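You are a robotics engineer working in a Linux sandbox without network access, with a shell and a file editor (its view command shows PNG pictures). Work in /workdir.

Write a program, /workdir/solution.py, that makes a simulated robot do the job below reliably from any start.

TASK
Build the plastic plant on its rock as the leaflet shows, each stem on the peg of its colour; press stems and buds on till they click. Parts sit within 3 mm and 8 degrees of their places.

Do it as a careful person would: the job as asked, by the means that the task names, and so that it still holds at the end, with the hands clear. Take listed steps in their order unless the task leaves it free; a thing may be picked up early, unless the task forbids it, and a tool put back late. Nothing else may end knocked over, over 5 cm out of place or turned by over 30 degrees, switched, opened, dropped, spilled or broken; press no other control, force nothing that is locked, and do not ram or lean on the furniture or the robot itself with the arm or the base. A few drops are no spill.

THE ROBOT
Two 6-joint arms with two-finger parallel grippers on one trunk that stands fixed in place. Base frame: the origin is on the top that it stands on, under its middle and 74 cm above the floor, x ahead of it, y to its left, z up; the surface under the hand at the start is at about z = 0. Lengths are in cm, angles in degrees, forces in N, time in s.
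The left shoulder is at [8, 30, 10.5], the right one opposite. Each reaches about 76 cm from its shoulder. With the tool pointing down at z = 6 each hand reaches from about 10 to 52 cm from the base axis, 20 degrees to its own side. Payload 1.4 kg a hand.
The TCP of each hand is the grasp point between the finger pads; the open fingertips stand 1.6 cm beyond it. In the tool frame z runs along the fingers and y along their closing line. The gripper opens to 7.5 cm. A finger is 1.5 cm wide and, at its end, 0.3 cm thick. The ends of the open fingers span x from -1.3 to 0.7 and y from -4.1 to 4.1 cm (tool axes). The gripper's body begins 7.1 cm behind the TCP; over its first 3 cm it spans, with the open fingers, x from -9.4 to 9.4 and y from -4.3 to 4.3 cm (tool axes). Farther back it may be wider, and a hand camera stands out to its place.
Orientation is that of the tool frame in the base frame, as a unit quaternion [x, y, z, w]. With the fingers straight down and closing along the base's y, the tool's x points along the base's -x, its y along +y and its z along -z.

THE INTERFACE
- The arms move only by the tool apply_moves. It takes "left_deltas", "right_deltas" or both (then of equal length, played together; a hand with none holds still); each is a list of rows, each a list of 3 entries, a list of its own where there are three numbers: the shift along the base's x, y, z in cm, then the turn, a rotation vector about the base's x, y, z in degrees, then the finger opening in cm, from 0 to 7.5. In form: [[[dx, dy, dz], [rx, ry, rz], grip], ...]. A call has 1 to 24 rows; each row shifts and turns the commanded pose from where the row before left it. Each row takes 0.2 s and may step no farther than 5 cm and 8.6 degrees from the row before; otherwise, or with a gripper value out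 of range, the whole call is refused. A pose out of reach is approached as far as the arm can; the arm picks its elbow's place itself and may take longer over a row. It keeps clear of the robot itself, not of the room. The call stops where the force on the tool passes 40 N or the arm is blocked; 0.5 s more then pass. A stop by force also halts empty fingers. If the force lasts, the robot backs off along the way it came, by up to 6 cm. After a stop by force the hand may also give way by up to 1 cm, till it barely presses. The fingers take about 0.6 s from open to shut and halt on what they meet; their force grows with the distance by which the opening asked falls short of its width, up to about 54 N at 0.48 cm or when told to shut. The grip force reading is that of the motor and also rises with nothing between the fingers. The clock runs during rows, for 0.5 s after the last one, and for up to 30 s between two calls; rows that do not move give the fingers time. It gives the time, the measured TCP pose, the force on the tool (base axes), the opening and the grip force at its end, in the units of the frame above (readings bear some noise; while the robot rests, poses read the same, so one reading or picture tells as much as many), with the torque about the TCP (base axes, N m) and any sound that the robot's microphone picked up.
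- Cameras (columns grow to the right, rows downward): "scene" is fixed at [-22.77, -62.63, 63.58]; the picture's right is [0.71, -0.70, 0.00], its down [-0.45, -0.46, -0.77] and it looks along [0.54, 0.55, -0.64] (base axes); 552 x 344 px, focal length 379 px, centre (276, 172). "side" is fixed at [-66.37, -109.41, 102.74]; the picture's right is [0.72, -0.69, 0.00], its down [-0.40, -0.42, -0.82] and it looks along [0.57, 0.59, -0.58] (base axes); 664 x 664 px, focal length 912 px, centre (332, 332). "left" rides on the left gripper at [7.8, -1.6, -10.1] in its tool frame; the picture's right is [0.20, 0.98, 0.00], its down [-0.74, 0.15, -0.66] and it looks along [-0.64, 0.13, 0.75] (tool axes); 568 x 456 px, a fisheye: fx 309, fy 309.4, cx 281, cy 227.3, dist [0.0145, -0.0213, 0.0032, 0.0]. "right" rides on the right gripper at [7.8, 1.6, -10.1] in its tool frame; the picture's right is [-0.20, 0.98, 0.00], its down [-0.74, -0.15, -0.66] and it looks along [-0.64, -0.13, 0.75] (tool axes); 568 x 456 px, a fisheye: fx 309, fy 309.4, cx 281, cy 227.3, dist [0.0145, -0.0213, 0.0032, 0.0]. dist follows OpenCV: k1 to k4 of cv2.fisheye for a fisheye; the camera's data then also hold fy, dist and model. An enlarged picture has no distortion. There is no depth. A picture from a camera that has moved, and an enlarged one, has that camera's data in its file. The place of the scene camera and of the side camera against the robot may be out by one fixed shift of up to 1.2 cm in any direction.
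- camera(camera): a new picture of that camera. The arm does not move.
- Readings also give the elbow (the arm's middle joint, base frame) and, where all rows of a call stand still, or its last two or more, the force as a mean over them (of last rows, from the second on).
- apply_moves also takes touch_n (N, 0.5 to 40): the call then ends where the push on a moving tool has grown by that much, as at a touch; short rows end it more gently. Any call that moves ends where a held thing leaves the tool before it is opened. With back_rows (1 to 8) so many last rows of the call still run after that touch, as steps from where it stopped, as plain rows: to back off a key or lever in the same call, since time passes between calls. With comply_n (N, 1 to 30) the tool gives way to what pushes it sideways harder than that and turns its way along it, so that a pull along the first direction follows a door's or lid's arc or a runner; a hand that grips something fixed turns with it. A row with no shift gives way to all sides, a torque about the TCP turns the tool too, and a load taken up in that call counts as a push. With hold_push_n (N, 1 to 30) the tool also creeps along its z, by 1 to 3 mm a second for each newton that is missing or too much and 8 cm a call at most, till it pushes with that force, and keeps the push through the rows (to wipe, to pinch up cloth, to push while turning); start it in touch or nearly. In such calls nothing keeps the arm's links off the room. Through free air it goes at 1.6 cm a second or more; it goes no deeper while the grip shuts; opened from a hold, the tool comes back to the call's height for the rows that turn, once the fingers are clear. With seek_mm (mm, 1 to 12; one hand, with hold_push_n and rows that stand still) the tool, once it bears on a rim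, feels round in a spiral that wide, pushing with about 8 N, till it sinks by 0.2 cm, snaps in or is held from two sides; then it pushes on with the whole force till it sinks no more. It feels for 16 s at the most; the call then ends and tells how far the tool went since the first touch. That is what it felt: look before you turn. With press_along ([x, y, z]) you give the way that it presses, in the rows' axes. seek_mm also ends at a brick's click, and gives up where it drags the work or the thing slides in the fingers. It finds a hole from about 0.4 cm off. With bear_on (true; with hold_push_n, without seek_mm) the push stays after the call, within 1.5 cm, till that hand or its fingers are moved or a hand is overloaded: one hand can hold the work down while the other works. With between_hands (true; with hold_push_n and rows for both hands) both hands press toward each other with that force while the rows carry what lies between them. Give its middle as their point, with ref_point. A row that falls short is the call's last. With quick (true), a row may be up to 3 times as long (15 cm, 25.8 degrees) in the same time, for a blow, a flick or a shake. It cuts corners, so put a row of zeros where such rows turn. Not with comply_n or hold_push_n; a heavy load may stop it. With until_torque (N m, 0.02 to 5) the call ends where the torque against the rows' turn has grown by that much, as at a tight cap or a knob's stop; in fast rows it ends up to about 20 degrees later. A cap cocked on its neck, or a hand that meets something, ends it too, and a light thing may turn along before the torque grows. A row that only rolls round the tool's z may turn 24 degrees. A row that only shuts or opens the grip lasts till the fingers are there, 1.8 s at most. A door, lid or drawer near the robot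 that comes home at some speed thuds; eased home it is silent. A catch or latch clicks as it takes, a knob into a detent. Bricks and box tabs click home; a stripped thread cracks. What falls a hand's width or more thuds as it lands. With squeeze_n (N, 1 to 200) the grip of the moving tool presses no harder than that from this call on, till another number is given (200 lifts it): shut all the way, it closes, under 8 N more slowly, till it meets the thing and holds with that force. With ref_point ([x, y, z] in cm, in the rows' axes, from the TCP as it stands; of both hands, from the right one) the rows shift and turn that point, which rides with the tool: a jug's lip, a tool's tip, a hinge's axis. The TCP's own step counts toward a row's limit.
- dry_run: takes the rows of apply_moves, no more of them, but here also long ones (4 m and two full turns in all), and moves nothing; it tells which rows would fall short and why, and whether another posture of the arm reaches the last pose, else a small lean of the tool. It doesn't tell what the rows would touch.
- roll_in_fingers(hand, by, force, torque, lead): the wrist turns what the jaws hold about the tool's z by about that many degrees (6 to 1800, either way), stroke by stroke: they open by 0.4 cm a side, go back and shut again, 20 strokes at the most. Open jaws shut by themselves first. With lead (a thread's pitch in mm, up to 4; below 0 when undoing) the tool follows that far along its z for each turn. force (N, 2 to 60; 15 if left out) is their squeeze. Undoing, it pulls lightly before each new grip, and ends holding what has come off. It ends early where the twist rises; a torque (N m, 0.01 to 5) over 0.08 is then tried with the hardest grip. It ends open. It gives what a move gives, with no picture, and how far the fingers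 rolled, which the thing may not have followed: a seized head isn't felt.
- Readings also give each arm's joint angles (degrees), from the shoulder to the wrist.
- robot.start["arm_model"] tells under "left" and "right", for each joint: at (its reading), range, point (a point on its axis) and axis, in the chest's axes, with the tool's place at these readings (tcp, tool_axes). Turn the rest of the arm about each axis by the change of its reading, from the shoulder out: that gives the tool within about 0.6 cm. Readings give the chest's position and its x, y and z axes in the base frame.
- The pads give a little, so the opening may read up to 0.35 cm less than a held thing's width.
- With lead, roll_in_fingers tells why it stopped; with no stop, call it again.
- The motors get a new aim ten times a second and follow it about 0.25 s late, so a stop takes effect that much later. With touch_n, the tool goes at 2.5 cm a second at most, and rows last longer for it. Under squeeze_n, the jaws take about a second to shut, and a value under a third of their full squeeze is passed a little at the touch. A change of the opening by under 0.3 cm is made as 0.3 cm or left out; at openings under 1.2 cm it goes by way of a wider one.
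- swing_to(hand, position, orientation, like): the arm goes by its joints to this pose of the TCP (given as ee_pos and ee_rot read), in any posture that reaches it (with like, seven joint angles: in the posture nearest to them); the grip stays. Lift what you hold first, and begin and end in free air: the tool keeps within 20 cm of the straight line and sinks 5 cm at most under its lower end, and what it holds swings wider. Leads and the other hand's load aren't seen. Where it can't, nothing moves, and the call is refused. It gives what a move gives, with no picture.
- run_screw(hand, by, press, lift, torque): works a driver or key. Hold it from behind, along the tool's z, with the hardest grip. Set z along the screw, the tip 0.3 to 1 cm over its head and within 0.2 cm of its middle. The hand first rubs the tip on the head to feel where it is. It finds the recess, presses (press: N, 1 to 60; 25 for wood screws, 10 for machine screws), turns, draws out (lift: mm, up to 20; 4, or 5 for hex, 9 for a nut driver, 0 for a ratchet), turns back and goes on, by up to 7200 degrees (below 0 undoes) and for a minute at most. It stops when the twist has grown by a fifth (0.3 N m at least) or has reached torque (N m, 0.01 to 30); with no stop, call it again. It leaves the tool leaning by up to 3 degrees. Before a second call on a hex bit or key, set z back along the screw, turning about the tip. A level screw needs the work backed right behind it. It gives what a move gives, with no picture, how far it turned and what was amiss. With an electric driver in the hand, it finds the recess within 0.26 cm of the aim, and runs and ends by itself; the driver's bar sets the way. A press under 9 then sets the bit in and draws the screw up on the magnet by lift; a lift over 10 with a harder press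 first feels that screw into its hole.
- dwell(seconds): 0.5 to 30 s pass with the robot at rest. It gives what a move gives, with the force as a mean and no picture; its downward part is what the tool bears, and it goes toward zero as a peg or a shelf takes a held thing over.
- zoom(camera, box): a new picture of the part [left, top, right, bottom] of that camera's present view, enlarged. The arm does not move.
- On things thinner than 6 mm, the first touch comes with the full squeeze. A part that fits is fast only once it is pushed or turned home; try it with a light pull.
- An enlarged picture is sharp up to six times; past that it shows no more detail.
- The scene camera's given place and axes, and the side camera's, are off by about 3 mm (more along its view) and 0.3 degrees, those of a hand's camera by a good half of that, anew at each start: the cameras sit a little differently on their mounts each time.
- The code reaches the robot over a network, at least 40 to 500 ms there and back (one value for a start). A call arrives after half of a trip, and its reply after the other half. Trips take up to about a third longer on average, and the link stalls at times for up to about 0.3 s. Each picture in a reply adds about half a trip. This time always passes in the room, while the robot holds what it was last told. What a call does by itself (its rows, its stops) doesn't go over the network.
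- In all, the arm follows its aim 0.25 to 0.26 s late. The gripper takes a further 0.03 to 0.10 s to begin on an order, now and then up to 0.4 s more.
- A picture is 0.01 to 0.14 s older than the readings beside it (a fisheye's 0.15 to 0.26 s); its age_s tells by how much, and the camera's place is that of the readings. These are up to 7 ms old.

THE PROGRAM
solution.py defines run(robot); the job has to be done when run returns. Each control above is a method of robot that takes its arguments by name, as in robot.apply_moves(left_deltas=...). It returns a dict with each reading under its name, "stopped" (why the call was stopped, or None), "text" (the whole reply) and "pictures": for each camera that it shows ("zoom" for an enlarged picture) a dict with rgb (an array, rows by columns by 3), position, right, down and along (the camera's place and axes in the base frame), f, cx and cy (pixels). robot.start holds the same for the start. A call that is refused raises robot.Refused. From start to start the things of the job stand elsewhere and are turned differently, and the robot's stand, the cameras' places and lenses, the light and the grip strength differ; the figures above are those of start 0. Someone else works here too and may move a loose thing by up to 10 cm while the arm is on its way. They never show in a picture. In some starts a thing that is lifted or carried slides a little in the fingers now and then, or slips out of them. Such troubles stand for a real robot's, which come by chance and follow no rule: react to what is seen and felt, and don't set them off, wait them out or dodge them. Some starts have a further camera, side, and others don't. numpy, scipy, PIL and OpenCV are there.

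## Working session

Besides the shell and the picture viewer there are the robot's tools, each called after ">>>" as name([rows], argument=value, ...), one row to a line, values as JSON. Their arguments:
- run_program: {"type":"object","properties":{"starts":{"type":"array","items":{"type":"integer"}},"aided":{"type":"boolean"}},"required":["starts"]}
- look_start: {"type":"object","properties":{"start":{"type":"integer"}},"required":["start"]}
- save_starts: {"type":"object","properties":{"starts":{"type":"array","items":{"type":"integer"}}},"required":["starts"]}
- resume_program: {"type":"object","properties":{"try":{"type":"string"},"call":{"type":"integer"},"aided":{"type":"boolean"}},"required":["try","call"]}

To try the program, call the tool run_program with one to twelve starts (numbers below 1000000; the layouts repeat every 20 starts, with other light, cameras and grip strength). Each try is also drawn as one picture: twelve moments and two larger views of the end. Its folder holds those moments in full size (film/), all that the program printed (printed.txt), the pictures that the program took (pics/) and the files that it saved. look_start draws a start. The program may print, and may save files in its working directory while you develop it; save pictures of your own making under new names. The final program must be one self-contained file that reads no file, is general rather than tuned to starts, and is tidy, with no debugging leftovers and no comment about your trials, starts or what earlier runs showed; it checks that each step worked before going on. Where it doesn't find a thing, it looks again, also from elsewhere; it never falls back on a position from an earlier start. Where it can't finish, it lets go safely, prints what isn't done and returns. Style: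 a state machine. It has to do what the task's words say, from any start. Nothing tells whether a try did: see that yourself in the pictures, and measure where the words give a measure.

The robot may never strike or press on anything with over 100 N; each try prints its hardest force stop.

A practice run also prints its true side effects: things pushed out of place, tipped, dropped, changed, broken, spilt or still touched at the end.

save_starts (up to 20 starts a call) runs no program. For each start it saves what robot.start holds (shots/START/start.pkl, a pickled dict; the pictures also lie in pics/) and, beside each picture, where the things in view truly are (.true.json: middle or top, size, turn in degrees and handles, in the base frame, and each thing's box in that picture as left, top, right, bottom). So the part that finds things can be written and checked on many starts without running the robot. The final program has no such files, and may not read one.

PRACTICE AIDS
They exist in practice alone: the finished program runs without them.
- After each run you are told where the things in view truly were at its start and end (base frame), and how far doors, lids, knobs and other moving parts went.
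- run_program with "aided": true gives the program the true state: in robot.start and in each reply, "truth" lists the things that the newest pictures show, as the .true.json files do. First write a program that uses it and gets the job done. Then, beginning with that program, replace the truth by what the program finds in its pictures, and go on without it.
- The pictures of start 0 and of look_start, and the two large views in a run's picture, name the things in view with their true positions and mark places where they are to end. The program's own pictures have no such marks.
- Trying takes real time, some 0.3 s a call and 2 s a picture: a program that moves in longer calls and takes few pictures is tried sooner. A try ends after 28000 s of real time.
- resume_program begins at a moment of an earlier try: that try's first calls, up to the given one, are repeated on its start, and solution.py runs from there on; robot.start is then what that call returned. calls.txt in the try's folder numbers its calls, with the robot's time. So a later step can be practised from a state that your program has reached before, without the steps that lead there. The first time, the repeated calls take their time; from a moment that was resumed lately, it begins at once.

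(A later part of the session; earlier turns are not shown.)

```bash
cd /workdir; cat src/f_job.py
```

```text
# --------------------------------------------------------------------------------------------
# Watching a part over its stem

@dataclass
class Fix:
    """What the cameras tell of a held part and the tip that it is to go on."""
    shift: np.ndarray  # from the part's mouth to the tip
    lean: np.ndarray   # the rotation vector that would make their axes agree
    spin: float = 0.0  # the turn that would set a ring's leaves right

    @property
    def twist(self):
        return self.lean + UP * self.spin


def triangulate(views, parts, tips):
    """Joins the fits in the carrier's and the watcher's pictures. Only differences within one
    picture count, so that the errors in the cameras' places drop out."""
    across = [unit(np.cross(tip.p - view.pose.p, tip.axis)) for view, tip in zip(views, tips)]
    upward = unit(np.cross(across[1], tips[1].p - views[1].pose.p))
    apart = [tip.p - part.p for part, tip in zip(parts, tips)]
    shift = np.linalg.solve(across + [upward], [across[0] @ apart[0], across[1] @ apart[1], upward @ apart[1]])
    lean = np.linalg.solve([np.cross(part.axis, n) for part, n in zip(parts, across)] + [parts[0].axis],
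                           [-np.degrees(n @ part.axis) for part, n in zip(parts, across)] + [0])
    return Fix(shift, lean)


class Tracker:
    """Follows a held part and its stem's tip in the cameras of the carrying and the watching hand."""

    def __init__(self, rig, scene, arm, stem):
        self.rig, self.arm, self.eye, self.load, self.stem = rig, arm, rig.other(arm), arm.load, stem
        self.goal, self.spike = scene.spike(stem)
        self.collar = scene.fitted([stem])[-1] if arm.load.kind.form == "bud" else None
        self.tip = self.own_tip = self.goal  # as the watcher sees it, and as the carrier does
        self.parallax = np.zeros(3)          # from the carrier's sight of a thing to the watcher's
        self.doubt = 1.8                     # of these, in cm

    def fit_tip(self, view, guess, reach):
        """The tip's pose in a picture. A short tip is looked for over the ring that it stands out of."""
        if self.collar and reach > 0.4:
            kind, pose = self.collar.kind, self.collar.pose.shifted(guess.p - self.goal.p)
            ring = match(view, kind.shape, kind.colour, spun(pose, 16), reach)
            if ring.quality > 0.45:
                guess, reach = Pose(ring.pose.along(HUB_HEIGHT + HOLE_DEPTH)), 0.25
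        found = match(view, self.spike, self.stem, rocked(view, guess, 3), reach, (0.2 + reach / 5, 1.5))
        if found.quality < (0.4 if reach < 0.5 else 0.55):
            raise Trouble("the %s stem's tip is not in sight" % self.stem)
        return found.pose

    def find_tip(self):
        self.tip = self.fit_tip(self.rig.look(self.eye, self.goal.p - UP, 5.0), self.goal, 2.5)
        self.parallax = self.tip.p - self.goal.p

    def fit_load(self, arm, reach):
        """A picture from one hand's camera with the held part covered, and the part's pose in it."""
        kind = self.load.kind
        guess = (self.arm.tool @ self.load.pose).shifted(self.parallax * (arm is self.eye))
        view = self.rig.look(arm, guess.p - UP * 0.5, max(kind.radius + 0.4, 2.6) + max(0, self.doubt - 0.8))
        jaws = fingers(self.arm.width).placed(self.load.pose.inverse())
        span = 50 if kind.form == "bud" and reach > 1 else 6
        guesses = spun(guess, 8) if kind.period else rocked(view, guess, span, 1.5 + span // 20)
        found = match(view, kind.shape, kind.colour, guesses, reach, (0.2 + reach / 3, 1.5), jaws)
        if found.quality < 0.45:
            raise Trouble("the %s hand's camera does not see the part" % arm.side)
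        view.cover(kind.shape, found.pose)
        view.cover(jaws, found.pose)
        return view, found.pose

    def fix(self):
        kind = self.load.kind
        own_view, own = self.fit_load(self.arm, 0.5)
        self.load.pose = self.arm.tool.inverse() @ own
        side_view, side = self.fit_load(self.eye, self.doubt)
        self.parallax = side.p - own.p
        if not kind.period:
            self.tip = self.fit_tip(side_view, self.tip, 0.4)
        own_tip = self.fit_tip(own_view, self.own_tip, self.doubt)
        fix = triangulate([own_view, side_view], [own, side], [own_tip, self.tip])
        if kind.period:
            fix.spin = wrap(bearing(self.goal.R[:, 0]) - bearing(own.R[:, 0]), kind.period)
        self.own_tip, self.doubt = Pose(own.p + fix.shift), 0.7
        return fix

    def adopt(self, fix):
        """Takes the part's lean, which its own hand's camera hardly sees, from the watcher."""
        own = self.arm.tool @ self.load.pose
        own = own.turned(swing(own.axis, rotation(-fix.lean) @ UP), self.arm.tool.along(0.8))
        self.load.pose = self.arm.tool.inverse() @ own

    def depth(self):
        """How far the tip has gone into the part; 0 if the part has slipped past it."""
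        view, side = self.fit_load(self.eye, 1.0)
        mouth, tip, below = view.project(np.array([side.p, self.tip.p, self.tip.p - UP]))
        depth = (mouth - tip) @ (below - tip) / norm(below - tip) ** 2
        return depth * (norm(tip + depth * (below - tip) - mouth) < 0.6 * view.scale(side.p))


# --------------------------------------------------------------------------------------------
# The job

SQUEEZE = {"ring": 20, "stem": 200, "bud": 200}
LEAF_SQUEEZE = 8
LEAN_LIMIT = {"ring": 2.5, "stem": 2.5, "bud": 4.5}
SPIN_LIMIT, SPIN_TOLERANCE = 2.5, 4.0  # of a ring's leaves: over its stem, and in its place
LONGEST_SLIDE, LAST_SLIDE = 6.5, 4.0  # of a ring down its stem: in the fingers, and by itself
ENTERED = 0.22  # a tip that is so deep in a part has found its hole
TRIES, REGRIPS = 10, 5  # for each step


def grips(arm, part):
    """Whether the fingers stand as far apart as they should on this part."""
    least = 0.9 if part.rough else max(0.15, part.grip_width - 0.4 - 2.0 * part.upturned)
    return least < arm.width < part.grip_width + 0.4


class State(Enum):
    SURVEY = auto()
    CHOOSE = auto()
    APPROACH = auto()
    GRASP = auto()
    SET_DOWN = auto()
    HOLD_OUT = auto()
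    TAKE_OVER = auto()
    CARRY = auto()
    ALIGN = auto()
    INSERT = auto()
    SLIDE = auto()
    PRESS = auto()
    TWIST = auto()
    RELEASE = auto()
    CONFIRM = auto()
    RECOVER = auto()
    DONE = auto()


class Job:
    """The state machine. Each state is the method of its name and returns the next state."""

    def __init__(self, robot):
        self.rig, self.scene = Rig(robot), Scene()
        self.planner = Planner(self.rig, self.scene)
        self.finder = Finder(self.rig, self.scene, self.planner)
        self.steps, self.given_up, self.flaws = list(STEPS), [], []
        self.plan = self.tracker = self.target = None
        self.mishaps = self.regrips = 0

    def run(self, state=State.SURVEY):
        while state is not State.DONE:
            try:
                state = getattr(self, state.name.lower())()
            except (Trouble, self.rig.robot.Refused) as trouble:
                print("%s: %s" % (state.name.lower(), trouble))
                self.mishaps += 1
                state = State.RECOVER if self.mishaps < TRIES + 4 else State.DONE
        for stem in PLANT:
            left = [colour + " " + KINDS[colour].form for at, colour in self.given_up + self.steps if at == stem]
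            if left:
                print("not done at the %s peg: %s" % (stem, ", ".join(left)))
        for flaw in self.flaws:
            print("not done:", flaw)

    @property
    def stem(self):
        return self.steps[0][0]

    @property
    def kind(self):
        return KINDS[self.steps[0][1]]

    @property
    def due(self):
        """This step's part, in its place."""
        return Part(self.kind, self.scene.seat(self.stem, len(self.scene.built[self.stem])))

    @property
    def arm(self):
        return self.plan.arm

    @property
    def load(self):
        return self.plan and self.arm.load

    @property
    def mouth(self):
        return self.arm.tool @ self.load.pose.p

    def holding(self):
        return self.load is not None and grips(self.arm, self.plan.part)

    def onward(self):
        """The state that the plan has next for a part in the hand."""
        if self.plan.spot or self.plan.part.rough:
            return State.SET_DOWN
        return State.HOLD_OUT if self.plan.passed else State.CARRY

    def see_load(self):
        if not self.finder.inspect_load(self.arm):
            raise Trouble("the part is not seen in the fingers")

    def let_go(self):
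        """Opens the fingers and draws them off the part."""
        arm, opening = self.arm, self.plan.part.opening
        self.rig.grip(arm, opening)
        arm.load = None
        clear = self.planner.stand_off(arm, arm.tool, opening)
        self.rig.glide(arm, arm.tool.shifted(UP * 4) if clear is None else arm.forward(clear))

    def seen_on_stem(self):
        """Looks whether this step's part is on its stem, and notes how it is turned."""
        due = self.due
        pose = self.finder.overlook(due, self.arm)
        if pose:
            self.scene.threaded = Part(self.kind, due.pose.turned(turn(2, due.spin_to(pose))))
        return pose is not None

    def go_on(self, steps):
        self.steps, self.mishaps, self.regrips = steps, 0, 0
        self.scene.threaded, self.rig.clicked = None, False
        return State.CHOOSE

    def survey(self):
        """Finds the rock and the parts. A part that is not on the table may be on its stem."""
        wanted = [KINDS[colour] for _, colour in self.steps]
        self.finder.survey(wanted)
        if self.scene.rock is None:
            raise Trouble("the rock is not in sight")
        self.scene.enclose()
        if self.plan and self.kind in self.finder.missing(wanted) and (self.seen_on_stem() or self.scene.threaded):
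            return State.CONFIRM
        self.scene.threaded = None
        return State.CHOOSE

    def choose(self):
        if not self.steps:
            for arm in sorted(self.rig.arms, key=lambda arm: self.plan is not None and arm is not self.arm):
                self.planner.park(arm)
            return State.DONE
        parts = [part for part in self.scene.loose if part.kind is self.kind]
        if not parts:
            raise Trouble("no %s %s is in sight" % (self.kind.colour, self.kind.form))
        self.plan = self.planner.plan(parts, self.stem)
        return State.APPROACH

    def approach(self):
        """Goes near the part and looks at it afresh."""
        arm, part, kind = self.arm, self.plan.part, self.kind
        self.planner.failed.append((arm, self.plan.tool))
        self.planner.make_room(arm, part.pose.p)
        arm.opening = part.opening
        self.planner.go(arm, self.planner.stand_off(arm, self.plan.tool, part.opening))
        if self.scene.threaded:
            pose = self.finder.inspect_threaded(arm, part, 8)
            if pose is None:
                return State.CONFIRM
            self.plan.follow(pose)
            return State.GRASP
        found = self.finder.inspect(arm, kind, [part.pose] + resting(kind, part.middle * [1, 1, 0]), 2.5)
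        if found.quality < (0.55 if kind.form == "stem" else 0.62):
            raise Trouble("the part is not where it was")
        before = part.pose
        self.plan.follow(settled(found.pose))
        if norm(part.pose.p - before.p) > 2.5 or angle_between(before.axis, part.pose.axis) > 12:
            self.mishaps += 1
            return State.CHOOSE
        return State.GRASP

    def grasp(self):
        arm, part, kind = self.arm, self.plan.part, self.kind
        self.rig.straddle(arm, self.plan.tool, 0.0 if part.standing else -0.6)
        self.rig.grip(arm, 0, LEAF_SQUEEZE if part.upturned else SQUEEZE[kind.form])
        arm.load = Part(kind, arm.tool.inverse() @ part.pose)
        part.rough |= part.upturned and not self.holding()
        if not self.holding():
            raise Trouble("the fingers did not close on the part")
        self.planner.failed.pop()
        if self.scene.threaded and kind.period:
            return State.TWIST
        if self.scene.threaded:
            self.finder.inspect_load(arm)
            return State.PRESS
        self.scene.loose.remove(part)
        if kind.period and part.pose.tilt < 1:
            self.scene.vacant.append(part.pose.p)
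        self.rig.glide(arm, arm.tool.shifted(UP * 3))
        if not part.rough:
            self.see_load()
        return self.onward()

    def hold_out(self):
        """Holds the part out, top first, toward the other hand."""
        offer = self.planner.offer(self.arm, self.load, self.arm.width)
        if offer is None:
            self.mishaps += 1
            return State.SET_DOWN
        self.planner.park(self.rig.other(self.arm))
        self.planner.go(self.arm, offer)
        self.see_load()
        return State.TAKE_OVER

    def take_over(self):
        """Takes the part with the other hand, as if it stood on the table."""
        giver, taker, kind = self.arm, self.rig.other(self.arm), self.kind
        plans = self.planner.receptions(giver, giver.joints, giver.width, Part(kind, giver.tool @ self.load.pose))
        if not plans:
            raise Trouble("the other hand cannot get at the part")
        plan = plans[self.mishaps % len(plans)]
        taker.opening = kind.opening
        self.planner.go(taker, taker.solve(plan.ready))
        found = self.finder.inspect(taker, kind, spun(plan.part.pose, 16 * bool(kind.period)), 2.5)
        note("offer %.2f" % found.quality, found.pose.p - plan.part.pose.p, "tilt %.0f" % found.pose.tilt, angle_between(found.pose.axis, plan.part.pose.axis), taker.joints)
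        if found.quality < 0.55:
            raise Trouble("the other hand does not see the part")
        plan.follow(found.pose)
        self.rig.glide(taker, plan.ready)
        self.rig.glide(taker, plan.tool, 0.5)
        self.rig.look(taker, plan.part.middle, 5)  # note(
        self.rig.grip(taker, 0, SQUEEZE[kind.form])
        note("taker", taker.width, taker.force, giver.width, giver.force, taker.tool.R.T @ (taker.tool.p - plan.tool.p))
        if abs(taker.width - kind.grip_width) > 0.4:
            self.rig.grip(taker, kind.opening)
            self.rig.glide(taker, plan.ready)
            raise Trouble("the other hand did not close on the part")
        self.rig.grip(giver, self.plan.part.opening)
        giver.load, taker.load = None, Part(kind, taker.tool.inverse() @ plan.part.pose)
        plan.part.pose = Pose(self.plan.part.middle * [1, 1, 0], turn(2, bearing(plan.tool.R[:, 1])))
        plan.tool = plan.part.pose @ taker.load.pose.inverse()
        self.plan = plan
        for arm in (giver, taker):
            self.rig.glide(arm, arm.tool.shifted(-4 * arm.tool.axis))
        self.planner.park(giver)
        self.see_load()
        return State.CARRY

    def set_down(self):
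        """Puts the part on the table: at the planned spot, or else wherever it can go."""
        arm, part = self.arm, self.plan.part
        for spot in filter(None, [self.plan.spot, *self.planner.set_downs(arm, part, self.load), part.pose]):
            tool = self.plan.tool if spot is part.pose else spot @ self.load.pose.inverse()
            try:
                self.planner.make_room(arm, spot.p)
                self.planner.go(arm, arm.solve(tool.shifted(UP * 3), 0.0))
                self.rig.descend(arm, tool, self.load.pose.p, 1.5, 0.3, -0.4)
            except NoWay:
                continue
            self.scene.loose.append(Part(self.kind, spot))
            self.finder.trace(self.scene.loose[-1])
            self.mishaps += part.rough
            self.let_go()
            return State.CHOOSE if self.mishaps < TRIES else State.RECOVER
        raise NoWay("the part cannot be put down")

    def carry(self):
        """Brings the watching hand to its post and the part over its stem."""
        arm, eye = self.arm, self.rig.other(self.arm)
        placing = (self.planner.placing(arm, self.load, self.stem, variant=self.mishaps)
                   or self.planner.placing(arm, self.load, self.stem, spare=-0.3))
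        if placing is None:
            self.mishaps += 1
            note("!! cannot go on as held")
            return State.SET_DOWN
        hover, watch = placing
        eye.opening = 7.5
        if self.planner.hinders(arm, watch, self.stem):
            self.planner.park(arm)
        self.planner.go(eye, watch)
        self.tracker = Tracker(self.rig, self.scene, arm, self.stem)
        self.tracker.find_tip()
        self.planner.go(arm, arm.raised(hover, 1.5))
        self.rig.move(arm, [arm.raised(hover, 0.7 * (self.kind.form == "bud"))])
        return State.ALIGN

    def align(self):
        """Steers the part till lowering it by the shoulder brings its mouth on the tip."""
        arm = self.arm
        for attempt in range(12):
            fix = self.tracker.fix()
            point, tip = self.load.pose.p, self.mouth + fix.shift
            shifts = arm.split(self.mouth, fix.shift)[1]
            miss, gap = norm(shifts[0] + shifts[1]), min(-fix.shift[2], -shifts[2, 2])
            room = 0.35 + 2.5 * abs(arm.jacobian(arm.joints, tip)[2, WRIST_PITCH])
            near = 0.45 if self.kind.form == "bud" else room + 0.2
            note("align", attempt, fix.shift, fix.twist.round(1), "miss %.2f gap %.2f" % (miss, gap))
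            if norm(fix.twist) > 10:
                self.tracker.adopt(fix)
                raise Trouble("the part sits askew in the fingers")
            straight = max(norm(fix.lean) - LEAN_LIMIT[self.kind.form], abs(fix.spin) - SPIN_LIMIT) < 0.15 * attempt
            if straight and miss < 0.06 + 0.005 * attempt and 0 < gap < 1.7 * near:
                self.target = tip
                self.tracker.adopt(fix)
                return State.INSERT
            goal = arm.tool.turned(rotation(fix.twist * (not straight)), self.mouth).shifted(fix.shift)
            if gap < room - 0.3:
                self.rig.nod(arm, room + 0.3 - gap, point)
            if straight and miss < 0.6 and gap < room + 0.9:
                self.rig.steer(arm, point, tip, 0.04)
                self.rig.lower(arm, point, tip, near)
            else:
                self.rig.descend(arm, goal, point, room + 1.2, 0.1, near + 0.2 * (attempt == 0))
        raise Trouble("the part does not come to rest over the tip")

    def insert(self):
        """Lowers the part onto the tip and sees that it has gone over it."""
        arm, point = self.arm, self.load.pose.p
        self.rig.lower(arm, point, self.target, -0.6)
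        depth = self.tracker.depth()
        note("insert", 0, "%.2f" % depth, arm.force)
        if depth < ENTERED:
            self.rig.press(arm, arm.tool, point, 2.5, 1.3, False)
            self.rig.relax(arm)
            depth = self.tracker.depth()
            note("insert", 1, "%.2f" % depth, arm.force)
        if depth < ENTERED:
            self.rig.nod(arm, 1.0 + max(0, (self.target - self.mouth)[2]), point)
            self.mishaps += 1
            note("!! rests on the tip")
            return State.ALIGN if self.mishaps < TRIES else State.RECOVER
        self.target, self.scene.threaded = self.mouth + UP * depth, self.due
        can_press = self.kind.form != "ring" and angle_between(arm.tool.axis, -UP) < 45
        return State.PRESS if can_press else State.SLIDE

    def slide(self):
        """Takes the part down its stem till it has only a short way left to slide by itself."""
        arm, way = self.arm, norm(self.tracker.goal.p - self.scene.threaded.pose.p)
        depth = self.planner.slide(arm, self.stem, min(way - LAST_SLIDE, LONGEST_SLIDE))
        if depth > 1.5:
            self.rig.glide(arm, arm.tool.shifted(-UP * depth))
            note("slid %.1f" % depth, arm.force)
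            self.rig.relax(arm)
        else:
            self.rig.lower(arm, self.load.pose.p, self.target, -1.0)
        return State.RELEASE

    def press(self):
        """Sets the part straight and pushes ever harder till it clicks."""
        arm = self.arm
        start = arm.tool.turned(swing((arm.tool @ self.load.pose).axis, UP), self.mouth)
        note("lean", rotation_vector(start.R @ arm.tool.R.T))
        for force in range(5, min(21 + 6 * self.regrips, 33), 3):
            if not self.rig.clicked:
                self.rig.press(arm, start, self.load.pose.p, force, 2.0 * (force > 12), self.kind.form == "stem")
                note("press", force, arm.tool.p - start.p, arm.force, arm.width)
        self.rig.relax(arm)
        return State.RELEASE

    def twist(self):
        """Turns a ring on its stem till its leaves stand as the leaflet shows."""
        arm, ring = self.arm, self.scene.threaded
        self.rig.glide(arm, arm.tool.shifted(UP * 0.3))
        for attempt in range(3):
            if angle_between(arm.tool.axis, -UP) < 45:  # else the camera sees the leaves edge-on
                ring.pose = self.finder.inspect_threaded(arm, ring, 40) or ring.pose
            spin = ring.spin_to(self.due.pose)
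            note("twist", spin, arm.force)
            if abs(spin) < 1.5:
                break
            self.rig.glide(arm, arm.tool.turned(turn(2, spin), self.mouth))
            self.rig.relax(arm)
            ring.pose = ring.pose.turned(turn(2, spin))
        return State.RELEASE

    def release(self):
        self.let_go()
        return State.CONFIRM if self.seen_on_stem() or self.rig.clicked else State.SURVEY

    def confirm(self):
        """Counts the part as fitted, or takes it again to turn it or to press it home."""
        spin = self.scene.threaded.spin_to(self.due.pose)
        if not (abs(spin) < SPIN_TOLERANCE if self.kind.period else self.rig.clicked):
            self.regrips += 1
            note("!! no click" if not spin else "!! spun %.0f" % spin)
            plan = self.planner.regrip(self.scene.threaded, spin) if self.regrips < REGRIPS else None
            if plan:
                self.plan, self.mishaps = plan, 0
                return State.APPROACH
            self.flaws.append("the %s %s at the %s peg %s" % (
                self.kind.colour, self.kind.form, self.stem, "is turned wrongly" if spin else "has not clicked"))
        self.scene.built[self.stem].append(self.kind)
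        return self.go_on(self.steps[1:])

    def recover(self):
        """Gets clear and tries again; after too many tries it leaves that stem as it is."""
        if not self.steps:
            return State.DONE
        if self.load and self.scene.threaded:
            return State.RELEASE
        if self.holding():
            self.rig.glide(self.arm, self.arm.tool.shifted(UP * 3))
            self.planner.park(self.rig.other(self.arm))
            if self.mishaps >= TRIES:
                return State.SET_DOWN
            self.planner.park(self.arm)
            return self.onward() if self.finder.inspect_load(self.arm) else State.SET_DOWN
        if self.load:
            lost = Part(self.kind, self.arm.tool @ self.load.pose)
            self.finder.trace(lost)
            self.let_go()
            if norm((lost.pose.p - self.due.pose.p)[:2]) < 8 and self.seen_on_stem():
                return State.CONFIRM
        if self.scene.threaded and (self.rig.clicked or self.seen_on_stem()):
            return State.CONFIRM
        if self.mishaps < TRIES:
            return State.SURVEY
        self.given_up += [step for step in self.steps if step[0] == self.stem]
        return self.go_on([step for step in self.steps if step not in self.given_up])


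def run(robot):
    Job(robot).run()
```

```bash
cd /workdir; cat src/e_find.py
```

```text
# --------------------------------------------------------------------------------------------
# Finding things

CELL = 0.25
SIGHT = 40.0  # how far from the camera's foot point parts are looked for
GROUND = np.stack(np.meshgrid(np.arange(5, 58, CELL), np.arange(-64, 64, CELL), [0.0]), -1)[:, :, 0]
LOOKOUTS = [(45, 24, 22, 20), (0, 24, 22, 20), (-20, 16, 13, -6), (-45, 24, 22, 20), (45, 16, 13, -6),
            (85, 24, 22, 20), (20, 30, 28, 35), (60, 28, 20, 45), (-75, 16, 13, -6)]


def overhead(view, colour, height):
    """Map of the table: how much the picture shows this colour at this height over each cell."""
    return sample(view.tint(colour) * (view.covered == 0), view.project(GROUND + UP * height))


def cell_of(place):
    return np.round((place - GROUND[0, 0])[:2] / CELL).astype(int)[::-1]


def peaks(score, least, count, apart):
    """The cells where a map is highest, at least so far apart."""
    score, found = score.astype(np.float32), []
    while len(found) < count and score.max() > least:
        column, row = cv2.minMaxLoc(score)[3]
        found.append(GROUND[row, column])
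        cv2.circle(score, (column, row), int(apart / CELL), 0, -1)
    return found


def patches(view, colour, radius, height):
    """Map of lone patches of about this radius."""
    tint = overhead(view, colour, height)
    _, labels, stats, _ = cv2.connectedComponentsWithStats(np.uint8(tint > 0.2))
    tint *= (stats[:, cv2.CC_STAT_AREA] * CELL ** 2 < 6 * radius ** 2 + 12)[labels]
    return blur(tint, 0.5 * radius / CELL) - blur(tint, 1.5 * radius / CELL)


def bars(view, colour, axis):
    """Map of the sockets of stems that point along this axis: thin bars with a thick end."""
    def bar(points, half):
        across = unit(np.cross(points - view.pose.p, axis)) * half
        middle = sample(view.log, view.project(points))
        left, right = (middle - sample(view.log, view.project(points + s * across)) for s in (1, -1))
        if colour == "white":
            left, right = np.maximum(left, 0), np.maximum(right, 0)
        return ramp(np.sqrt(np.maximum(0, (left * right).sum(-1))), 0.04, 0.22)

    score, sockets = cv2.erode(overhead(view, colour, 1.1), np.ones((3, 3))), GROUND + 1.1 * UP
    for measure in (lambda points: bar(points, 1.2),
                    lambda points: np.mean([bar(points + axis * d, 0.55) for d in np.linspace(1.9, 6.2, 7)], 0)):
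        seen = score > 0.25
        if seen.any():
            score[seen] *= measure(sockets[seen])
    return score


def hints(view, kind, fallen_at=None):
    """What a wide picture suggests of parts of this kind, near the camera and in plain view:
    a list of likely poses for each. fallen_at: a place near which to look for a lying stem."""
    if kind.form == "stem":
        axes = [UP] if fallen_at is None else [turn(2, yaw)[:, 0] for yaw in range(0, 360, 6)]
        maps = np.array([bars(view, kind.colour, axis) for axis in axes])
        if fallen_at is not None:
            maps *= norm((GROUND - fallen_at)[..., :2], axis=-1) < 18
        found = [(place, axes[maps[(slice(None), *cell_of(place))].argmax()])
                 for place in peaks(maps.max(0), 0.3, 3, 2.5)]
        # A standing stem looks much like one that lies pointing away, so standing is tried first.
        guesses = [[Pose(place + 1.1 * UP - 0.7 * axis, swing(UP, axis))]
                   for place, seen in found for axis in [UP] + [seen] * (fallen_at is not None)]
    else:
        guesses = [resting(kind, place) for place in
                   peaks(patches(view, kind.colour, kind.radius, 1.3), 0.1, 6, 1.6 * kind.radius + 0.5)]
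    bulk = lathe((0.8 * kind.radius, 0.1), (0.8 * kind.radius, min(kind.height, 4.6)), sides=8)
    return [poses for poses in guesses if norm((poses[0].p - view.pose.p)[:2]) < SIGHT
            and view.bares(poses[0] @ bulk) > 0.8]


def rock_hints(view):
    """Poses of the rock that a wide picture suggests: a brown disc between a white and a black."""
    light = sample(view.log.mean(-1), view.project(GROUND + UP * ROCK_TOP))
    contrast = blur(light, 0.6 / CELL) - blur(light, 2.0 / CELL)
    maps = {stem: cv2.dilate(blur(overhead(view, stem, ROCK_TOP), 0.5 / CELL) * ramp(contrast, 0, full),
                             np.ones((5, 5))) for stem, full in (("white", 0.15), ("black", -0.3))}
    found = []
    for middle in peaks(patches(view, "brown", 1.35, ROCK_TOP), 0.12, 4, 3):
        rocks = [Pose(middle + UP * ROCK_TOP, turn(2, yaw)) for yaw in range(0, 360, 3)]
        scores = 1.0
        for stem, tint in maps.items():
            places = np.array([rock @ [PEG_PLACES[stem], 0, 0] for rock in rocks])
            scores = scores * sample(tint, (places - GROUND[0, 0])[:, :2] / CELL)
        found.append((scores.max(), rocks[scores.argmax()]))
    return [rock for score, rock in sorted(found, key=lambda entry: -entry[0]) if score > 0.12]


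def resting(kind, place):
    """The ways in which a part may rest on the table with its middle over a place."""
    upright = Pose(place + UP * TRAY_FLOOR)
    if kind.form == "ring":
        upturned = Pose(upright.along(kind.height), turn(0, 180))
        return spun(upright, kind.period, 6.0) + spun(upturned, kind.period, 6.0)
    if kind.form == "stem":
        return [upright]
    lying = Pose(place + [-1.6, 0, TRAY_FLOOR + 0.63], turn(1, 81))
    return [upright] + [lying.turned(turn(2, yaw), place) for yaw in range(0, 360, 15)]


def settled(pose):
    """The pose set upright or upside down, if it nearly is."""
    return pose if 9 < pose.tilt < 171 else pose.turned(swing(pose.axis, UP * np.sign(pose.axis[2])))


def match_over(view, twin, guesses):
    """Fits a ring together with the like one under it, so that neither is taken for the other."""
    shape, colour, pairs = twin.kind.shape, twin.kind.colour, []
    for guess in guesses:
        under = shape.placed(Pose(-UP * HUB_HEIGHT, turn(2, Part(twin.kind, guess).spin_to(twin.pose))))
        pairs.append((match(view, Shape(*shape.pieces, *under.pieces), colour, [guess], 1.5, tries=1), under))
    both, under = max(pairs, key=lambda pair: pair[0].quality)
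    alone = match(view, shape, colour, spun(twin.pose, 8), 1.5)
    note("twin %.2f %.2f" % (both.quality, alone.quality))
    if alone.quality > both.quality + 0.12:
        return Match(both.pose, 0.0)
    return refine(view, shape, colour, both.pose, (0.2, 4.0), under)


@dataclass(eq=False)
class Sighting:
    """A thing as a hand's camera saw it; its place follows the arm's calibration."""
    kind: Kind
    arm: Arm
    motors: np.ndarray
    local: Pose  # in the tool's frame

    @property
    def distance(self):
        return norm(self.local.p - self.arm.mount.p)

    def grounded(self):
        """The pose slid along the line of sight onto its floor, and by how much that raised it."""
        tool = self.arm.forward(self.motors + self.arm.offsets)
        pose = tool @ self.local
        floor = ROCK_TOP if self.kind.form == "disc" else TRAY_FLOOR
        rise = floor - (pose @ self.kind.shape.corners)[:, 2].min()
        sight = pose.p - tool @ self.arm.mount.p
        return pose.shifted(sight * rise / sight[2]), rise

    @property
    def pose(self):
        return self.grounded()[0]


def calibrate(arms, sightings):
    """Fits the joints' zero offsets so that rings lie flat and all sightings of a thing agree."""
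    places = {s: s.pose.p for s in sightings}
    pairs = [(a, b) for a, b in combinations(sightings, 2) if a.kind is b.kind
             and (a.kind.form == "disc" or norm(places[a] - places[b]) < 3)]
    flat = [s for s in sightings if s.kind.period and s.pose.tilt < 12]
    drifts = [arm.jacobian(arm.posture(0, 30, 6, 10))[:3] for arm in arms]

    def misfit(offsets):
        for arm, own in zip(arms, offsets.reshape(2, 6)):
            arm.offsets = own.copy()
        seen = {s: s.grounded() for s in sightings}
        errors = [[0.0], *(np.r_[np.degrees(seen[s][0].axis[:2]) / 1.0, seen[s][1] / 0.7] for s in flat),
                  *((seen[a][0].p - seen[b][0].p)[:2] / 0.5 for a, b in pairs)]
        errors = np.concatenate(errors)
        return np.r_[errors / (1 + errors ** 2 / 4) ** 0.25, offsets / 2.5,
                     np.concatenate([drift @ arm.offsets for drift, arm in zip(drifts, arms)]) / 0.35]

    misfit(least_squares(misfit, np.concatenate([arm.offsets for arm in arms]), ftol=1e-3).x)


class Finder:
    """Looks for the parts and the rock with the hands' cameras."""

    def __init__(self, rig, scene, planner):
        self.rig, self.scene, self.planner = rig, scene, planner
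        self.sightings = []
        self.calibrated = False
        self.traces = {}    # where each stem was last seen or held
        self.fruitless = 0  # surveys in a row that did not find the next part

    def look(self, arm, point=None, radius=None):
        """A picture with the hand's own fingers and body marked as hiding what is behind them."""
        view = self.rig.look(arm, point, radius)
        view.cover(fingers(arm.width), arm.tool)
        view.cover(Shape(block(*palm(arm.width), 3.0)), arm.tool)
        return view

    def inspect(self, arm, kind, guesses, reach):
        """The best fit of a loose part near the guesses, from an enlarged picture."""
        aslant = kind.form == "stem" and guesses[0].tilt > 5
        height = kind.height / 2 if aslant else min(kind.height / 2, 2.5)
        view = self.look(arm, guesses[0].along(height), max(kind.radius, height) + reach)
        if kind.form == "stem":
            guesses = tipped(guesses[0], 12, 2) if aslant else rocked(view, guesses[0], 9)
        found = match(view, kind.shape, kind.colour, guesses, reach, (1.0, 5.0 if kind.period else 2.0))
        if kind.period and 0.35 < found.quality < 0.8:
            guesses = [pose for lean in tipped(found.pose, 28, 14) for pose in spun(lean, 16, 8.0)]
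            again = match(view, kind.shape, kind.colour, guesses, 1.0, (1.0, 6.0))
            found = max(found, again, key=lambda m: m.quality)
        return found

    def inspect_load(self, arm):
        """Measures how the part sits in the fingers; returns whether it is seen there."""
        kind, guess = arm.load.kind, arm.tool @ arm.load.pose
        view = self.look(arm, guess.along(min(kind.height / 2, 1.5)), max(kind.radius, 2.2) + 1.2)
        found = match(view, kind.shape, kind.colour, spun(guess, 8) if kind.period else rocked(view, guess, 18),
                      1.0, (0.4, 2.0))
        if found.quality < 0.72:
            slid = [guess.shifted(-guess.axis * way) for way in range(4 if kind.form == "stem" else 1)]
            swung = [start.turned(rotation(arm.tool.R[:, 1] * angle), arm.tool.along(0.8))
                     for start in slid for angle in range(-30, 31, 10)]
            guesses = [pose for start in swung
                       for pose in (spun(start, kind.period, 8.0) if kind.period else rocked(view, start, 12, 4.0))]
            again = match(view, kind.shape, kind.colour, guesses, 2.0, (0.7, 5.0), tries=5)
            found = again if again.quality > found.quality + 0.12 else found
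        note("load %.2f" % found.quality, found.pose.p - guess.p, "turn %.0f" % norm(rotation_vector(found.pose.R @ guess.R.T)), arm.width)
        if found.quality < (0.5 if kind.period else 0.58):
            return False
        arm.load.pose = arm.tool.inverse() @ found.pose
        if kind.period and found.quality > 0.8 and arm.width < kind.grip_width:
            # A hub lies midway between the fingers, so any offset is that of the camera's mount.
            offset = np.array([0, arm.load.pose.along(kind.grip_height)[1] / 2, 0])
            arm.mount, arm.load.pose = arm.mount.shifted(-offset), arm.load.pose.shifted(-offset)
        return True

    def inspect_threaded(self, arm, part, span):
        """The pose of a part on its stem, spun by no more than about half the span; or None."""
        kind = part.kind
        view = self.look(arm, part.pose.along(1.0), max(kind.radius, 2.0) + 1.5)
        guesses = spun(part.pose, span) if kind.period else rocked(view, part.pose, 6)
        twins = [below for below in self.scene.fitted() if below.kind is kind and norm(below.pose.p - part.pose.p) < 3]
        if twins:
            found = match_over(view, twins[-1], guesses)
        else:
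            found = match(view, kind.shape, kind.colour, guesses, 1.5, tries=5)
        note("check %.2f" % found.quality, found.pose.p - part.pose.p, "spin %.0f" % part.spin_to(found.pose))
        in_place = norm(found.pose.p - part.pose.p) < 2.0 and found.pose.tilt < 15
        return settled(found.pose) if in_place and found.quality > (0.44 if kind.period else 0.55) else None

    def overlook(self, part, first):
        """The pose of a part on its stem as the first arm, or else the other, sees it; or None."""
        for arm in (first, self.rig.other(first)):
            try:
                self.planner.park(self.rig.other(arm))
                self.planner.go(arm, arm.overlooking(part.pose.p))
            except NoWay:
                continue
            pose = self.inspect_threaded(arm, part, part.kind.period)
            if pose:
                return pose
        return None

    @staticmethod
    def sighting(arm, kind, pose):
        return Sighting(kind, arm, arm.motors.copy(), arm.tool.inverse() @ pose)

    def inspect_rock(self, arm, guess):
        """Notes the rock's three discs, if they are there."""
        view = self.look(arm, guess.p, 10.0)
        fits = {stem: match(view, DISCS[stem].shape, stem, [guess @ Pose([x, 0, 0])], 2.0, (1.0, 2.0))
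                for stem, x in PEG_PLACES.items()}
        discs = [self.sighting(arm, DISCS[stem], fit.pose) for stem, fit in fits.items()]
        rock = self.rock_from(discs)
        sound = all(fits[stem].quality > 0.45 and norm(rock @ [PEG_PLACES[stem], 0, 0] - disc.pose.p) < 1.0
                    for stem, disc in zip(fits, discs))
        self.sightings += discs * sound
        return sound

    @staticmethod
    def rock_from(sightings):
        places = {stem: [s.pose.p for s in sightings if s.kind is disc] for stem, disc in DISCS.items()}
        if not places["white"]:
            return None
        places = {stem: np.mean(seen, 0) for stem, seen in places.items()}
        return Pose(np.mean(list(places.values()), 0), turn(2, bearing(places["white"] - places["black"])))

    def parts(self):
        """The loose parts, each as it was seen from nearest by."""
        parts = []
        for seen in sorted(self.sightings, key=lambda s: s.distance):
            part = Part(seen.kind, settled(seen.pose))
            if seen.kind.form != "disc" and all(
                    other.kind is not part.kind or norm(other.middle - part.middle) > 3 for other in parts):
                parts.append(part)
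        return parts

    def missing(self, wanted):
        return Counter(wanted) - Counter(part.kind for part in self.parts())

    def untried(self, arm, form, least):
        """Whether calibration still lacks sightings of this form by this arm."""
        return not self.calibrated and sum(s.arm is arm and s.kind.form == form for s in self.sightings) < least

    def scan(self, arm, wanted):
        """Notes what the arm sees of the rock and of the wanted kinds from where it is."""
        view = self.look(arm)
        if not self.scene.fitted():
            any(self.inspect_rock(arm, guess) for guess in rock_hints(view)[:2])
        for part in self.scene.fitted():
            view.cover(Shape(part.kind.shape.corners), part.pose)
        fallen = {kind: hints(view, kind, self.traces[kind]) for kind in self.missing(wanted) if kind in self.traces}
        rock = self.rock_from(self.sightings) or self.scene.rock
        for x in PEG_PLACES.values() if rock else ():
            view.cover(Shape(lathe((2.2, 0), (2.2, 1))), rock @ Pose([x, 0, 0]))
        for kind in sorted(set(wanted), key=lambda kind: (kind.form == "bud", kind.form, kind.colour)):
            for guesses in hints(view, kind) + fallen.get(kind, []):
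                known = any(norm((part.middle - guesses[0].p)[:2]) < (3.0 if part.kind is kind else 1.5)
                            for part in self.parts())
                if (kind in self.missing(wanted) and not known) or (kind.period and self.untried(arm, "ring", 4)):
                    self.keep(arm, kind, self.inspect(arm, kind, guesses, 1.8))

    def keep(self, arm, kind, found):
        """Keeps a good fit of something that rests on the table and is not on the plant."""
        seen = self.sighting(arm, kind, found.pose)
        fitted = any(norm((part.pose.p - found.pose.p)[:2]) < 2 for part in self.scene.fitted())
        least = 0.68 if kind.period else 0.92 if Part(kind, found.pose).awkward else 0.8
        if found.quality > least - 0.04 * min(self.fruitless, 3) and abs(seen.grounded()[1]) < 5 and not fitted:
            self.sightings.append(seen)

    def lookouts(self):
        """The arms and postures to look from: round the table, and once at the rock."""
        for lookout in LOOKOUTS:
            for arm in self.rig.arms:
                yield arm, arm.posture(*lookout)
            for arm in self.rig.arms:
                rock = self.rock_from(self.sightings)
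                if rock and self.untried(arm, "disc", 6):
                    yield arm, arm.overlooking(rock.p)

    def survey(self, wanted):
        """Looks round till the rock and all wanted parts are found, or all lookouts are used."""
        self.sightings = []
        for arm, posture in self.lookouts():
            try:
                self.planner.park(self.rig.other(arm))
                self.planner.go(arm, posture)
            except NoWay:
                continue
            self.scan(arm, wanted)
            if not self.calibrated:
                calibrate(self.rig.arms, self.sightings)
            self.scene.rock = self.rock_from(self.sightings) or self.scene.rock
            if self.scene.rock and not self.missing(wanted) and not any(
                    self.untried(arm, "disc", 3) or self.untried(arm, "ring", 2) for arm in self.rig.arms):
                break
        self.calibrated = self.scene.rock is not None
        self.scene.loose = self.parts()
        self.fruitless = 0 if any(part.kind is wanted[0] for part in self.scene.loose) else self.fruitless + 1
        for part in self.scene.loose:
            self.trace(part)

    def trace(self, part):
        """Remembers a stem's place, since one that falls is looked for near there."""
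        if part.kind.form == "stem":
            self.traces[part.kind] = part.pose.p
```

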